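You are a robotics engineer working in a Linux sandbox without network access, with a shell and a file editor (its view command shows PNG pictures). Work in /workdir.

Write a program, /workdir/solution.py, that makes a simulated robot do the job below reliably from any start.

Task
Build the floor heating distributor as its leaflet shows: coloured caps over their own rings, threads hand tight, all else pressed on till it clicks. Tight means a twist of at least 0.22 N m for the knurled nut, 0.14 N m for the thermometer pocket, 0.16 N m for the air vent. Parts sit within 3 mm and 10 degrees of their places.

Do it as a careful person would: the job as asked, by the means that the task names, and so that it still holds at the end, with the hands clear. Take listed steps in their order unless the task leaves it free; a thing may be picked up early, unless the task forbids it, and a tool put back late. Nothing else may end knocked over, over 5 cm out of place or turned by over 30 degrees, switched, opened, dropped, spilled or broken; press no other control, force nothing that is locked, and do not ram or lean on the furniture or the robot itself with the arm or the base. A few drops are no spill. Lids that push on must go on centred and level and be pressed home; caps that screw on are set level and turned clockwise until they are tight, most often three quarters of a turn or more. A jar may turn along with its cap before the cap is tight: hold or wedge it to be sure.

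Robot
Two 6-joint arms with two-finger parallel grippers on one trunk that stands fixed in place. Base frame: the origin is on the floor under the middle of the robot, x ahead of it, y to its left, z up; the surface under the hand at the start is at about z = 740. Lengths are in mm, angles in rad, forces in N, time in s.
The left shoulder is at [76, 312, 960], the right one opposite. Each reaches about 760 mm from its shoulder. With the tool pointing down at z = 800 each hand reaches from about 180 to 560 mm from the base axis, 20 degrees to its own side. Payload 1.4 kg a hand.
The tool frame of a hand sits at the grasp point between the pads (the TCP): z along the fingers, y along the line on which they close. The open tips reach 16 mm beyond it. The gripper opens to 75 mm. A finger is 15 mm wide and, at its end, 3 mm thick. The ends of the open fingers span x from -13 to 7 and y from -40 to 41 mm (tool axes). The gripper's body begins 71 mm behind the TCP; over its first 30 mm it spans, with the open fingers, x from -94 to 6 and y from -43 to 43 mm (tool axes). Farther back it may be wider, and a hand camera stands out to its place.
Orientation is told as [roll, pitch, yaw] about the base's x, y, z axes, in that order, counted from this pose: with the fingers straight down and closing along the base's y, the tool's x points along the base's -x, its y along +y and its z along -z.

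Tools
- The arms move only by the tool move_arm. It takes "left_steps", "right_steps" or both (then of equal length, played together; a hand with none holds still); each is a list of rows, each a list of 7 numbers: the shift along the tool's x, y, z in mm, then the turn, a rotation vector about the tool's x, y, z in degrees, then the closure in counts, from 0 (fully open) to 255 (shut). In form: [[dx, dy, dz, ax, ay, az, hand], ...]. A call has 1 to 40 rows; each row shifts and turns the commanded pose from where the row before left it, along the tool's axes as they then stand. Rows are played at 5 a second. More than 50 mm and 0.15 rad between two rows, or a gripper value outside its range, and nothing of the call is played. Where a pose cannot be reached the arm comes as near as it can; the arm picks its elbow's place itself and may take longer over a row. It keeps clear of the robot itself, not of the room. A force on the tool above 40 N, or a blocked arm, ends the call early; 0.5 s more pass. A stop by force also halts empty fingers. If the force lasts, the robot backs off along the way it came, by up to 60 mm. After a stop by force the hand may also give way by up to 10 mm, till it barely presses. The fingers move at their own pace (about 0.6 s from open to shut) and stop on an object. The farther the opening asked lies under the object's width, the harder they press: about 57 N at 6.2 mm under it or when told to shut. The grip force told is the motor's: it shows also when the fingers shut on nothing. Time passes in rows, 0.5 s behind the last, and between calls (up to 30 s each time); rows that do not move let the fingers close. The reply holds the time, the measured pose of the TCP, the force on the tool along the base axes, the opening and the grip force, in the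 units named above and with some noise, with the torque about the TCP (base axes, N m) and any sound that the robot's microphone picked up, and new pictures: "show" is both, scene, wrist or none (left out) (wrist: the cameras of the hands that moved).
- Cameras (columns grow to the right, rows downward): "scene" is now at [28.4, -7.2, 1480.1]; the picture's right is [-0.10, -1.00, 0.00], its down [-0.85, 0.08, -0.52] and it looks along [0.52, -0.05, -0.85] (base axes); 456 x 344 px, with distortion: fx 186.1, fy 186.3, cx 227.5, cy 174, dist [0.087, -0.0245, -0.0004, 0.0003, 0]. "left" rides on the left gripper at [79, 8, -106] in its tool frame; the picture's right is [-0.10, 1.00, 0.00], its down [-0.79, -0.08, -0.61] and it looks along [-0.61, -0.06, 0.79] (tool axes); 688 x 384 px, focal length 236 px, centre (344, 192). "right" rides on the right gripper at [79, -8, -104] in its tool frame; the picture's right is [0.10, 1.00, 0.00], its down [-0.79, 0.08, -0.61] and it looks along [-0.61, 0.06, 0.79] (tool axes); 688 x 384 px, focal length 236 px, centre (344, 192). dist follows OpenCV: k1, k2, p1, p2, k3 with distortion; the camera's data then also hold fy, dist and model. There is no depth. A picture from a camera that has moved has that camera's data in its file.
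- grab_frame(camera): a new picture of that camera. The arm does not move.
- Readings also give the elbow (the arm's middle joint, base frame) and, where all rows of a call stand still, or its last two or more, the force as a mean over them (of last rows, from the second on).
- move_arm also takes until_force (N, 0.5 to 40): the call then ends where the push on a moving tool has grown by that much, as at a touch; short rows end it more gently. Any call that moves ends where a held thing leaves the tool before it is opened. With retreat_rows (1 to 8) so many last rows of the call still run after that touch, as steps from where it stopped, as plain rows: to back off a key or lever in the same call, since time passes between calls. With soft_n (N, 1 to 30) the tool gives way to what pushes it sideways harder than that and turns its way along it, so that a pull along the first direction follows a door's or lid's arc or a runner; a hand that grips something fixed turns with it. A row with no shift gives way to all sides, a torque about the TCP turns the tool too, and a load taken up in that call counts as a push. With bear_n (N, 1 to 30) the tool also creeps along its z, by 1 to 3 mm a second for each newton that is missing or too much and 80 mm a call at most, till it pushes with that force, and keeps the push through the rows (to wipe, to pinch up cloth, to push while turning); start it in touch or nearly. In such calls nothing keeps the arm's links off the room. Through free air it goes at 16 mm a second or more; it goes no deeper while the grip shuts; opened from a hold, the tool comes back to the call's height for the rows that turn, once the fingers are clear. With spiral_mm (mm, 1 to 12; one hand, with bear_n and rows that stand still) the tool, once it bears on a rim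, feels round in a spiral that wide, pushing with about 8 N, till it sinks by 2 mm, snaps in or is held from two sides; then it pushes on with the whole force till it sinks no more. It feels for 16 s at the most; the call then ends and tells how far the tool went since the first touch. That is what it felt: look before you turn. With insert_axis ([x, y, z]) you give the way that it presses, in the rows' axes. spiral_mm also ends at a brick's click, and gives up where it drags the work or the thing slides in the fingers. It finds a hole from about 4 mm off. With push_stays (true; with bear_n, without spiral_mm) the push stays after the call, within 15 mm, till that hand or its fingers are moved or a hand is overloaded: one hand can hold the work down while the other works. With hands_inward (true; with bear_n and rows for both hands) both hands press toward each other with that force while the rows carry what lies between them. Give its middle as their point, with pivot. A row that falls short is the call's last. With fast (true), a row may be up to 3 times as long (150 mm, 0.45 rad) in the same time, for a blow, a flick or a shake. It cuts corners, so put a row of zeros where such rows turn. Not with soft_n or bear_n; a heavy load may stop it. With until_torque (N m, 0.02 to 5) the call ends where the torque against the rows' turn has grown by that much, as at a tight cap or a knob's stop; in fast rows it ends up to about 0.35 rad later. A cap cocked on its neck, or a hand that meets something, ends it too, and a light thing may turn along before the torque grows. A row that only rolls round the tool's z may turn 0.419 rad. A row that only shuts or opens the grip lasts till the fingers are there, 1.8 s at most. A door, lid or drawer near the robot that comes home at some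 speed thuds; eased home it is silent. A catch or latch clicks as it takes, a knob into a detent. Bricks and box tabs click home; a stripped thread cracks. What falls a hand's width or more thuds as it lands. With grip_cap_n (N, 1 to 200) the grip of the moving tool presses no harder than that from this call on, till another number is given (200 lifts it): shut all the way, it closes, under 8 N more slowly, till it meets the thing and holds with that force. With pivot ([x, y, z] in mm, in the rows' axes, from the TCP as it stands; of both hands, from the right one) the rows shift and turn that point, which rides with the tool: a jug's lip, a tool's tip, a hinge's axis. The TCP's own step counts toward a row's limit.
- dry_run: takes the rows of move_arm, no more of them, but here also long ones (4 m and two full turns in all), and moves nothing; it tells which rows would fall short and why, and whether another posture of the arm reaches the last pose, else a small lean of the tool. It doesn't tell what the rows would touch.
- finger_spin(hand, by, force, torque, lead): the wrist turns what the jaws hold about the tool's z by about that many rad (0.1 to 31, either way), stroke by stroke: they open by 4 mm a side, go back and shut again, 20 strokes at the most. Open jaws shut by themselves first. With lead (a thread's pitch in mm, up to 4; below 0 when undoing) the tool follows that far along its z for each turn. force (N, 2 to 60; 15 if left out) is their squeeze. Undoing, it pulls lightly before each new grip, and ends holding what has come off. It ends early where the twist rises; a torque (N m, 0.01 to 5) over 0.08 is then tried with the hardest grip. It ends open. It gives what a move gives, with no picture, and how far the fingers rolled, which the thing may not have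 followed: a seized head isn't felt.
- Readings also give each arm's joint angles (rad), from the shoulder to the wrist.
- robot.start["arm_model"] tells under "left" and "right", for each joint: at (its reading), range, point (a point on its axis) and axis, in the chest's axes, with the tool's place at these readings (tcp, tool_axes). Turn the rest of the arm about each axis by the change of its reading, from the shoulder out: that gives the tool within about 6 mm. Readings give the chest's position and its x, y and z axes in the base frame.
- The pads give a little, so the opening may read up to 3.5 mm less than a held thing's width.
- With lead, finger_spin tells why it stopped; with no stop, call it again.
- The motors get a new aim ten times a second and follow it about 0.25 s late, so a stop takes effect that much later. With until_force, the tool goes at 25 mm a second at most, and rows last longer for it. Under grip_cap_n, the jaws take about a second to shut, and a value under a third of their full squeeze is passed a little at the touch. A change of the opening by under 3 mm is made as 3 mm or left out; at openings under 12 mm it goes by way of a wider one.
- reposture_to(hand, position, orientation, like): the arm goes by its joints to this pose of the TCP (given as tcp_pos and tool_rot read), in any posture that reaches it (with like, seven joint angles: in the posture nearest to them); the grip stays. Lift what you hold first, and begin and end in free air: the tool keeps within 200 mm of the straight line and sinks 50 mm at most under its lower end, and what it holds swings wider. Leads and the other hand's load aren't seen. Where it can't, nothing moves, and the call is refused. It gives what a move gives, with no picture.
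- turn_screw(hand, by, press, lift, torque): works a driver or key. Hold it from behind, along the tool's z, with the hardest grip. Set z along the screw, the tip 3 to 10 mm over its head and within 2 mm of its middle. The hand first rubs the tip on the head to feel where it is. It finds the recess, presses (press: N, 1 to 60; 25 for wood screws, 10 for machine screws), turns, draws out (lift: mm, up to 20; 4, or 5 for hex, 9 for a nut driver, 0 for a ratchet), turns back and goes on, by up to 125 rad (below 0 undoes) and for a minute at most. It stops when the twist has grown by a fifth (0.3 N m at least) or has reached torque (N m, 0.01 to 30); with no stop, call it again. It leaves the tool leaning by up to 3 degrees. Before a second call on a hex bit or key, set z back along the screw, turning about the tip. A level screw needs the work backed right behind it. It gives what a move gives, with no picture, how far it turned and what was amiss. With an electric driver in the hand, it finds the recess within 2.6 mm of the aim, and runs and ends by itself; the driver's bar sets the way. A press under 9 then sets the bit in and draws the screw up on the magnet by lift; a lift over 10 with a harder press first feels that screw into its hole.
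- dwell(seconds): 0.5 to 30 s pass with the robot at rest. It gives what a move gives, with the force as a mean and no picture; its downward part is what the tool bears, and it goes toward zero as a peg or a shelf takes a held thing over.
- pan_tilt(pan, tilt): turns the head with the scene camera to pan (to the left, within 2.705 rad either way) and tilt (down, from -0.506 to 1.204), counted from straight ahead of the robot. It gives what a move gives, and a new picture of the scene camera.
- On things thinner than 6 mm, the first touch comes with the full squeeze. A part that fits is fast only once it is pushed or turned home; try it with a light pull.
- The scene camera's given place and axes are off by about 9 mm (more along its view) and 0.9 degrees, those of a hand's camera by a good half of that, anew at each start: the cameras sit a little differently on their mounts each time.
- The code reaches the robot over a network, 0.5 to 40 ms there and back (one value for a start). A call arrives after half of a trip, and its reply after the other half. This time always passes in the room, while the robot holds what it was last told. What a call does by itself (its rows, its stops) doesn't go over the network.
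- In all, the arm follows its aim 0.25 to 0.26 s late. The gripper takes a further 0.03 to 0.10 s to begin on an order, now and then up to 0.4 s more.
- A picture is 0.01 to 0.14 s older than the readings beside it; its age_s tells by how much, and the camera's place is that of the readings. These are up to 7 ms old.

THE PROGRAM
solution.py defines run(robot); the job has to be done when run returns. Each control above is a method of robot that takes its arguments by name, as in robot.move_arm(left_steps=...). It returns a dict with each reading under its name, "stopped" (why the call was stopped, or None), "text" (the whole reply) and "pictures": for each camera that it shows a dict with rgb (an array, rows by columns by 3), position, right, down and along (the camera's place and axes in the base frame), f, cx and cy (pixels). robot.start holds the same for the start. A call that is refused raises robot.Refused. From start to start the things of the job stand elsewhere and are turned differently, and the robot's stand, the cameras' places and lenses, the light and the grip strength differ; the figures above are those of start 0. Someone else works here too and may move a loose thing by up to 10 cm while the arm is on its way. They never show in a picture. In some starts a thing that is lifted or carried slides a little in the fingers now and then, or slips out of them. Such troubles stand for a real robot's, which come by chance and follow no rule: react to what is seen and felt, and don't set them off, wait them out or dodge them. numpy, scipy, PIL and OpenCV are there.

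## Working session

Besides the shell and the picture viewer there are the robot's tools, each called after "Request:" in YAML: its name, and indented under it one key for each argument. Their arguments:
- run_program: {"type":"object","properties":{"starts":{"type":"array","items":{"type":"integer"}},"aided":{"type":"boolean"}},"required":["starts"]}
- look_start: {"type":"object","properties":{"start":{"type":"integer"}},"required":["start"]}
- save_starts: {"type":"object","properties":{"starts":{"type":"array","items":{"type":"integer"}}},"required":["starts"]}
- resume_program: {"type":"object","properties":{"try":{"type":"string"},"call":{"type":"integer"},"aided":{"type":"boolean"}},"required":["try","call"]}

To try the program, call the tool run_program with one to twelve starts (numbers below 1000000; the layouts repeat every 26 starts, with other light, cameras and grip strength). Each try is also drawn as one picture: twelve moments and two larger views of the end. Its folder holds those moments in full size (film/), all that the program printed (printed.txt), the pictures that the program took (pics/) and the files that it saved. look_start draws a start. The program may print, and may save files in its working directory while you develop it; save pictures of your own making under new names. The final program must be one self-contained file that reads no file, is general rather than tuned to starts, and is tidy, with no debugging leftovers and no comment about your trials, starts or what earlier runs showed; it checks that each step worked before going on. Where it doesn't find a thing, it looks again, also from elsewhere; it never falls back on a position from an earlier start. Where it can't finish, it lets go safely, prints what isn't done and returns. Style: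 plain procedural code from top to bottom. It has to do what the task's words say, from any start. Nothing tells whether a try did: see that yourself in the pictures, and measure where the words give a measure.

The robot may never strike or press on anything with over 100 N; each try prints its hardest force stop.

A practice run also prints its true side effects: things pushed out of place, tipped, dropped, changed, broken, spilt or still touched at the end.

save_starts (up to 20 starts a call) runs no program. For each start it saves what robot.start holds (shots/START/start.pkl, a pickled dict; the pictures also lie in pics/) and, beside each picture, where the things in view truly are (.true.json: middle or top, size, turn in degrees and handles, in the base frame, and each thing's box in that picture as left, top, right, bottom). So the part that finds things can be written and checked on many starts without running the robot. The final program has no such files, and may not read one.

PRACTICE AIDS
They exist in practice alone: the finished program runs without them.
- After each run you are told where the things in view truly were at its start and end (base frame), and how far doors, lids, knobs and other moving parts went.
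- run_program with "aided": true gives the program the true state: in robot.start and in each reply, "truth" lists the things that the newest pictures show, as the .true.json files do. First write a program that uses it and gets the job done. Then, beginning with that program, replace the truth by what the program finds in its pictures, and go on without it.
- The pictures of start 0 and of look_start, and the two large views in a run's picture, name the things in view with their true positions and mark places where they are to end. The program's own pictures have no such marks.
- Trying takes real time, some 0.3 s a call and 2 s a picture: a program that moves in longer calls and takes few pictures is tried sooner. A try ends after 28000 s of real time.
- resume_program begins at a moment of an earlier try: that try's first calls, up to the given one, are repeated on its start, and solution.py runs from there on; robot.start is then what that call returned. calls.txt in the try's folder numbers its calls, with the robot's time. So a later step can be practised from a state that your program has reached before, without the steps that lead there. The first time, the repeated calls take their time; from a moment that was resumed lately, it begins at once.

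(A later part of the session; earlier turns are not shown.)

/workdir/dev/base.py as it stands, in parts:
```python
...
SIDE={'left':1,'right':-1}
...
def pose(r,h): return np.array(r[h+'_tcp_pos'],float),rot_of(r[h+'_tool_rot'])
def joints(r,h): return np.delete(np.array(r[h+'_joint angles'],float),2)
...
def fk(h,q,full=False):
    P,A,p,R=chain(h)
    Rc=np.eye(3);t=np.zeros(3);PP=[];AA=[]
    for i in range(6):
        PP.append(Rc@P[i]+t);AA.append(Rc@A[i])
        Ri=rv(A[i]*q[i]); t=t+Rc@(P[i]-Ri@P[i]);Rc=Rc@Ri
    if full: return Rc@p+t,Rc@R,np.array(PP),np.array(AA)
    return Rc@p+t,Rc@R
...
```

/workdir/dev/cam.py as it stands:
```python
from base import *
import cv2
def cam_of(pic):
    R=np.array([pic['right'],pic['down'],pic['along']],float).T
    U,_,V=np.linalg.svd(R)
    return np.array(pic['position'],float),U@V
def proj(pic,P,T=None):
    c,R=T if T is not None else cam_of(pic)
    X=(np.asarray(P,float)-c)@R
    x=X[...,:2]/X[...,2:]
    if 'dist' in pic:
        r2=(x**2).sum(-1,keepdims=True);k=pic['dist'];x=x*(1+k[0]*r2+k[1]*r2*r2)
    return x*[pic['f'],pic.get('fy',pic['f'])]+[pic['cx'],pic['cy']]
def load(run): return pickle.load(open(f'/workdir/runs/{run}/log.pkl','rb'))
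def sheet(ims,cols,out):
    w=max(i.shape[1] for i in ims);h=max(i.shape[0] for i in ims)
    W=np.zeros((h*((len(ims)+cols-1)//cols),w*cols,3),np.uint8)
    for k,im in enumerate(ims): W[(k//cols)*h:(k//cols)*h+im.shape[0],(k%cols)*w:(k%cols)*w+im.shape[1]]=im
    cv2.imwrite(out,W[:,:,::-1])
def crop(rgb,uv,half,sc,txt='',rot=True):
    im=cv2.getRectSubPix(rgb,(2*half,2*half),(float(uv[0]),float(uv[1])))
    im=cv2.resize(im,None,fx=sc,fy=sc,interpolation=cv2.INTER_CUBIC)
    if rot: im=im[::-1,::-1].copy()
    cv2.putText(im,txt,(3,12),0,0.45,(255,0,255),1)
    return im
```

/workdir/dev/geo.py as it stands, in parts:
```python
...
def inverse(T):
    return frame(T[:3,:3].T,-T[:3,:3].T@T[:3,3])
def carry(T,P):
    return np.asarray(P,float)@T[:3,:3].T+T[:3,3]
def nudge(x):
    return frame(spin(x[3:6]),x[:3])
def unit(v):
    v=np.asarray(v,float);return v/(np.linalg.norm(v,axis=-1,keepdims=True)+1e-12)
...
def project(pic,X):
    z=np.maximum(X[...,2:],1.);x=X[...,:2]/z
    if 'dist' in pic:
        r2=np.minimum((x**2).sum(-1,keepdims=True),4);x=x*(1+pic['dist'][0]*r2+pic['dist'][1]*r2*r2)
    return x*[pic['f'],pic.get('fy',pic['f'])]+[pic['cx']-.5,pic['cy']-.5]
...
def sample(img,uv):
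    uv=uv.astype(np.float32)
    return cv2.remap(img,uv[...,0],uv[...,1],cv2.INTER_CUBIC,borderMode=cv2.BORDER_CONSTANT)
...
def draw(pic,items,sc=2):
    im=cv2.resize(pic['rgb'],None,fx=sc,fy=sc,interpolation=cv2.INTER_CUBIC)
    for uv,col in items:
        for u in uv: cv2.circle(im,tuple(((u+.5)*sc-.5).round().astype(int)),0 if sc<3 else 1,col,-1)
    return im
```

```bash
cd /workdir/dev; export OMP_NUM_THREADS=1 OPENBLAS_NUM_THREADS=1; python -c "
from cam import *
for s in (0,3,8,21):
    L=load(f'007_start{s}')
    for h in SIDE:
        e=np.array([fk(h,joints(r,h))[0]-pose(r,h)[0] for r in L]);print(s,h,e.mean(0),e.std(0))
r=pickle.load(open('../shots/21/start.pkl','rb'));print(r['arm_model']['left']);print(r['text'][:1500])
"
cat > f3.py <<'E'
from cam import *
from geo import *
from scipy.optimize import least_squares
O=pickle.load(open('mounts.pkl','rb'))
pic0=dict(f=235.9,cx=344,cy=192)
# left-hand convention; wires: (sign of finger, plane axis, plane value)
W=[np.array(w,float) for w in (
 [(7,39,15.5),(7,40.5,0),(7,43,-18),(7,51,-36),(7,59,-53),(7,62,-62)],
 [(7,-39,15.5),(7,-40.5,0),(7,-43,-18),(7,-51,-36),(7,-60,-56)],
 [(5,37.5,16),(-3,37.5,15),(-13,37.5,4),(-21,37.5,-5),(-30,37.5,-16),(-38,37.5,-28)],
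 [(5,-37.5,16),(-3,-37.5,15),(-13,-37.5,4),(-21,-37.5,-5),(-30,-37.5,-16),(-43,-37.5,-36),(-50,-37.5,-45)])]
def samples(W,h):
    P=[];D=[];sg=[]
    for k,w in enumerate(W):
        for j,(a,b) in enumerate(zip(w,w[1:])):
            n=8
            for t in (np.arange(n)+.5)/n: P.append(a+t*(b-a));D.append(unit(b-a));sg.append([1,-1,-1,1][k])
    m=[1,SIDE[h],1]
    return np.array(P)*m,np.array(D)*m,np.array(sg)*SIDE[h]
def meas(key,W,M,reach):
    P,D,sg=samples(W,key[1]);T=inverse(M);uv=project(pic0,carry(T,P));al=project(pic0,carry(T,P+.2*D))-uv;n=unit(al[:,::-1]*[1,-1])*sg[:,None]
    g=cv2.GaussianBlur(O[key][2].astype(np.float32),(0,0),.6);s=np.arange(-reach,reach+.01,.25)
    v=sample(g,uv[:,None]+s[None,:,None]*n[:,None]);d=np.gradient(v,axis=1)
    k=d.argmax(1);w=np.clip(d-.5*d.max(1,keepdims=True),0,None)*(np.abs(s[None]-s[k][:,None])<2)
    off=(w*s).sum(1)/(w.sum(1)+1e-9)
    return uv+off[:,None]*n,n,np.clip(d.max(1)/4,0,1)
keys=list(O);M={k:O[k][1] for k in keys}
def unpack(x):
    W2=[w.copy() for w in W];i=0
    for w in W2: w+=x[i:i+w.size].reshape(w.shape);i+=w.size
    return W2,{k:O[k][1]@nudge(x[i+6*j:i+6*j+6]) for j,k in enumerate(keys)}
sig=np.r_[np.concatenate([np.tile([1.,2,.3] if k<2 else [2,.5,.3],len(w)) for k,w in enumerate(W)]),np.tile([1.5,1,.7,.008,.008,.008],len(keys))]
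x=np.zeros(len(sig))
for reach in (10,7,4,3,3):
    W2,M=unpack(x*sig);ms={k:meas(k,W2,M[k],reach) for k in keys}
    def res(x):
        W2,M=unpack(x*sig);S={h:samples(W2,h)[0] for h in SIDE}
        return np.concatenate([((project(pic0,carry(inverse(M[k]),S[k[1]]))-ms[k][0])*ms[k][1]).sum(1)*ms[k][2] for k in keys]+[x*.5])
    S=least_squares(res,x,loss='soft_l1',f_scale=.4,max_nfev=8);x=S.x;print(reach,np.sqrt((S.fun[:-len(x)]**2).mean()),np.median(np.abs(S.fun[:-len(x)])))
W2,M=unpack(x*sig)
for w in W2: print(w.round(1).tolist())
print((x*sig)[-6*len(keys):].reshape(-1,6)*[1,1,1,57,57,57])
ims=[]
for k in keys[:4]:
    P,_,_=samples(W2,k[1]);ims.append(draw(dict(rgb=np.dstack([O[k][2]]*3)),[(project(pic0,carry(inverse(M[k]),P)),(255,0,0))],2)[280:680,280:1100])
sheet(ims,2,'/workdir/v/a.png')
E
python f3.py
```

```text
0 left [-0.02  0.01 -0.01] [0.22 0.24 0.28]
0 right [ 0.03  0.2  -0.01] [0.17 0.25 0.23]
3 left [-0.    0.1  -0.11] [0.21 0.26 0.34]
3 right [0.03 0.   0.13] [0.18 0.2  0.23]
8 left [0.04 0.08 0.03] [0.19 0.25 0.24]
8 right [-0.   -0.08  0.08] [0.22 0.22 0.26]
21 left [-0.08 -0.06  0.03] [0.3  0.21 0.29]
21 right [ 0.07 -0.14  0.02] [0.22 0.23 0.29]
{'at': [0.04677, -0.05585, 0.00017, 1.71374, 1.49103, 1.56975, 0.04311], 'range': [[-2.58309, 3.01942], [-1.53589, 2.05949], [0.0, 0.0], [0.03491, 3.05433], [-1.53589, 1.53589], [0.03491, 3.10669], [-2.05949, 2.05949]], 'point': [[60.0, 300.0, -40.9], [80.0, 299.0, 0.0], [80.0, 299.0, 0.0], [65.3, 299.7, 263.6], [314.3, 288.1, 302.1], [353.2, 286.3, 227.8], [313.5, 288.1, 192.8]], 'axis': [[0.0, 0.0, -1.0], [0.0467, 0.9989, 0.0], [0.0, 0.0, 0.0], [0.0467, 0.9989, 0.0], [0.0467, 0.9989, 0.0], [0.9989, -0.0467, -0.0074], [0.0074, 0.0006, 1.0]], 'slides': [False, False, False, False, False, False, False],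 'tcp': [268.5, 288.2, 62.1], 'tool_axes': [[-1.0, 0.0036, 0.0074], [0.0036, 1.0, -0.0006], [-0.0074, -0.0006, -1.0]]}
time_s: 0.0
left_tcp_pos: [268.4, 287.9, 1022.0]
left_tool_rot: [0.0, 0.007, -0.003]
left_contact_force: [-0.4, -0.3, 0.1]
left_ft_torque: [0.0, -0.03, 0.02]
left_gripper_width: 75.0
left_gripper_force: 0.1
left_joint angles: [0.047, -0.056, 0.0, 1.714, 1.491, 1.569, 0.044]
left_elbow: [65.0, 299.8, 1223.9]
right_tcp_pos: [303.7, -384.3, 991.9]
right_tool_rot: [-0.007, 0.005, -0.002]
right_contact_force: [0.5, -0.6, 0.5]
right_ft_torque: [-0.03, 0.01, -0.01]
right_gripper_width: 75.0
right_gripper_force: 0.0
right_joint angles: [-0.281, 0.108, 0.0, 1.663, 1.372, 1.58, -0.278]
right_elbow: [106.9, -313.1, 1221.9]
chest position: [0.0, -0.0, 959.8]
chest axes: [[1.0, 0.0, 0.0], [0.0, 1.0, 0.0], [0.0, 0.0, 1.0]]
head pan, tilt: [0.237, 1.059]
10 0.2982900114745479 0.11676760093203792
7 0.26568130107064136 0.09838967754737288
4 0.25952776840498515 0.09349144956811799
3 0.28156422452752683 0.09616449456943166
3 0.2920211366525299 0.0993119473263238
[[7.0, 37.9, 15.5], [7.1, 41.0, 0.0], [8.5, 43.2, -17.8], [8.3, 51.3, -36.0], [8.5, 58.2, -52.9], [6.8, 59.7, -62.0]]
[[6.8, -37.7, 15.5], [7.1, -40.6, 0.0], [8.7, -42.3, -17.8], [7.4, -51.6, -36.0], [7.5, -60.0, -56.0]]
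[[4.8, 38.3, 15.9], [-4.4, 37.4, 14.9], [-13.6, 37.2, 4.0], [-20.9, 37.4, -5.0], [-29.4, 37.8, -16.0], [-37.8, 38.1, -28.0]]
[[4.8, -38.4, 15.9], [-5.7, -37.7, 14.9], [-13.5, -37.1, 4.0], [-21.1, -37.2, -5.0], [-29.7, -37.6, -16.0], [-43.5, -37.7, -36.0], [-49.7, -37.7, -45.0]]
[[ 0.38  1.01 -0.7  -0.39 -0.13  0.23]
 [-0.31  2.03 -0.38 -0.13  0.13 -0.23]
 [ 0.39  0.84 -0.39 -0.22  0.08 -0.04]
 [ 0.64  0.41  0.67 -0.09 -0.04  0.02]
 [ 0.67  0.87  1.29 -0.43  0.27 -0.09]
 [ 0.19  0.83 -0.23  0.08 -0.2   0.09]
 [ 0.68  1.14 -0.14 -0.1  -0.07  0.15]
 [ 1.26 -1.44  2.44 -0.15  0.17  0.15]]
```

View /workdir/v/a.png

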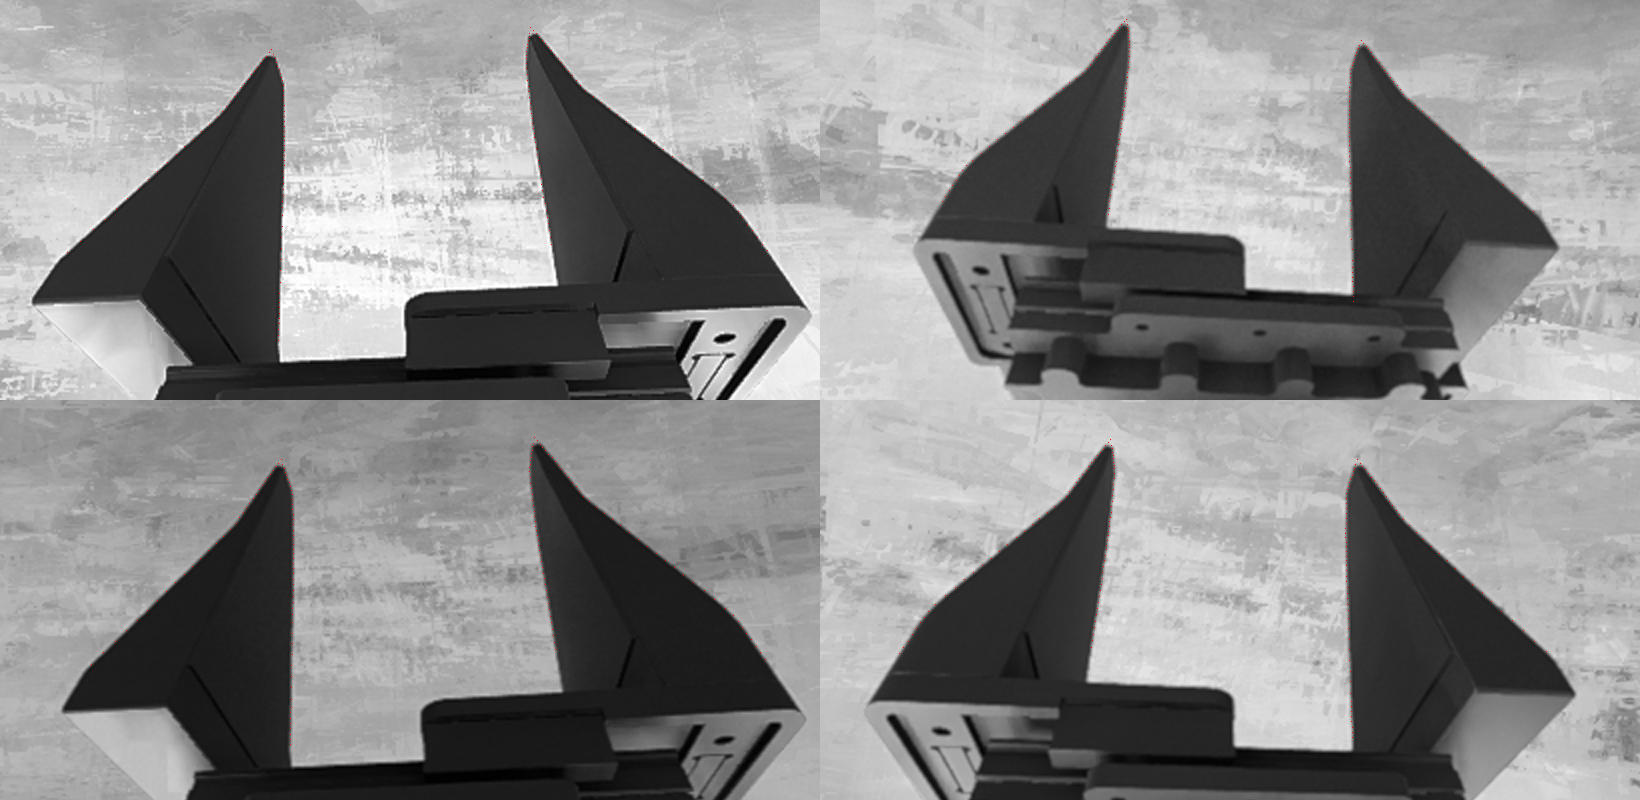

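```bash
cd /workdir/dev; export OMP_NUM_THREADS=1 OPENBLAS_NUM_THREADS=1; cat > f4.py <<'E'
exec(open('f3.py').read().split('keys=list')[0])
# z, near x, far x, thickness, inner toe
F0=np.array([[13,7,-6.5,1,0],[4,7,-13.5,2.7,0],[-5,7.5,-21,3.8,0],[-18,8.5,-31,5.3,0],[-30,8,-39.5,11,0],[-50,8,-53,19.5,0]])
def wires(F):
    o=np.c_[F[:,1],37.5+F[:,3],F[:,0]];i=np.c_[F[:5,2],37.5+F[:5,4],F[:5,0]]
    return [o,o*[1,-1,1],i,i*[1,-1,1]]
keys=list(O)
def unpack(x):
    return wires(F0+x[:30].reshape(6,5)),{k:O[k][1]@nudge(x[30+6*j:36+6*j]) for j,k in enumerate(keys)}
sig=np.r_[np.tile([.01,.7,2,2,.01],6),np.tile([1.5,1,.7,.008,.008,.008],len(keys))]
x=np.zeros(len(sig))
for reach in (10,7,4,3,3):
    W2,M=unpack(x*sig);ms={k:meas(k,W2,M[k],reach) for k in keys}
    def res(x):
        W2,M=unpack(x*sig);S={h:samples(W2,h)[0] for h in SIDE}
        return np.concatenate([((project(pic0,carry(inverse(M[k]),S[k[1]]))-ms[k][0])*ms[k][1]).sum(1)*ms[k][2] for k in keys]+[x*1.5])
    S=least_squares(res,x,loss='soft_l1',f_scale=.4,max_nfev=8);x=S.x;print(reach,np.sqrt((S.fun[:-len(x)]**2).mean()),np.median(np.abs(S.fun[:-len(x)])))
print(F0+(x*sig)[:30].reshape(6,5))
print((x*sig)[-6*len(keys):].reshape(-1,6)*[1,1,1,57,57,57])
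E
python f4.py; python - <<'E'
from cam import *
L=load('008_start8')
ims=[r['pictures']['right']['rgb'] for r in L[16:] if 'right' in r['pictures']]
print(len(ims));sheet([cv2.resize(i[::-1,::-1][130:,130:560],None,fx=1.7,fy=1.7,interpolation=cv2.INTER_CUBIC) for i in (ims[-6],ims[-4],ims[-2],ims[-1])],2,'/workdir/v/a.png')
E
```

```text
10 0.23412550730398177 0.12164616114317278
7 0.15954042819406072 0.09344067894664129
4 0.1565469305740474 0.0941998601496232
3 0.15830220073781512 0.09250587381934741
3 0.15771080716676783 0.0935924415697499
[[ 13.     7.02  -6.72   1.38  -0.  ]
 [  4.     6.96 -15.02   3.29  -0.  ]
 [ -5.     6.89 -21.52   4.84  -0.  ]
 [-18.     8.66 -29.67   6.07   0.  ]
 [-30.     8.37 -37.46  11.63   0.  ]
 [-50.     8.98 -53.    19.33   0.  ]]
[[-0.02  0.36 -0.56 -0.35 -0.01  0.44]
 [ 0.08  1.44 -0.17 -0.06  0.02 -0.48]
 [ 0.16  0.43 -0.24 -0.05  0.14  0.21]
 [ 0.51  0.01  0.67  0.03  0.02 -0.33]
 [ 0.45  0.23  1.18 -0.45  0.31  0.17]
 [-0.03  0.09 -0.16  0.03 -0.11 -0.29]
 [ 0.23  0.74 -0.19  0.05  0.06  0.32]
 [ 1.68 -1.81  2.44 -0.    0.04 -0.1 ]]
6
```

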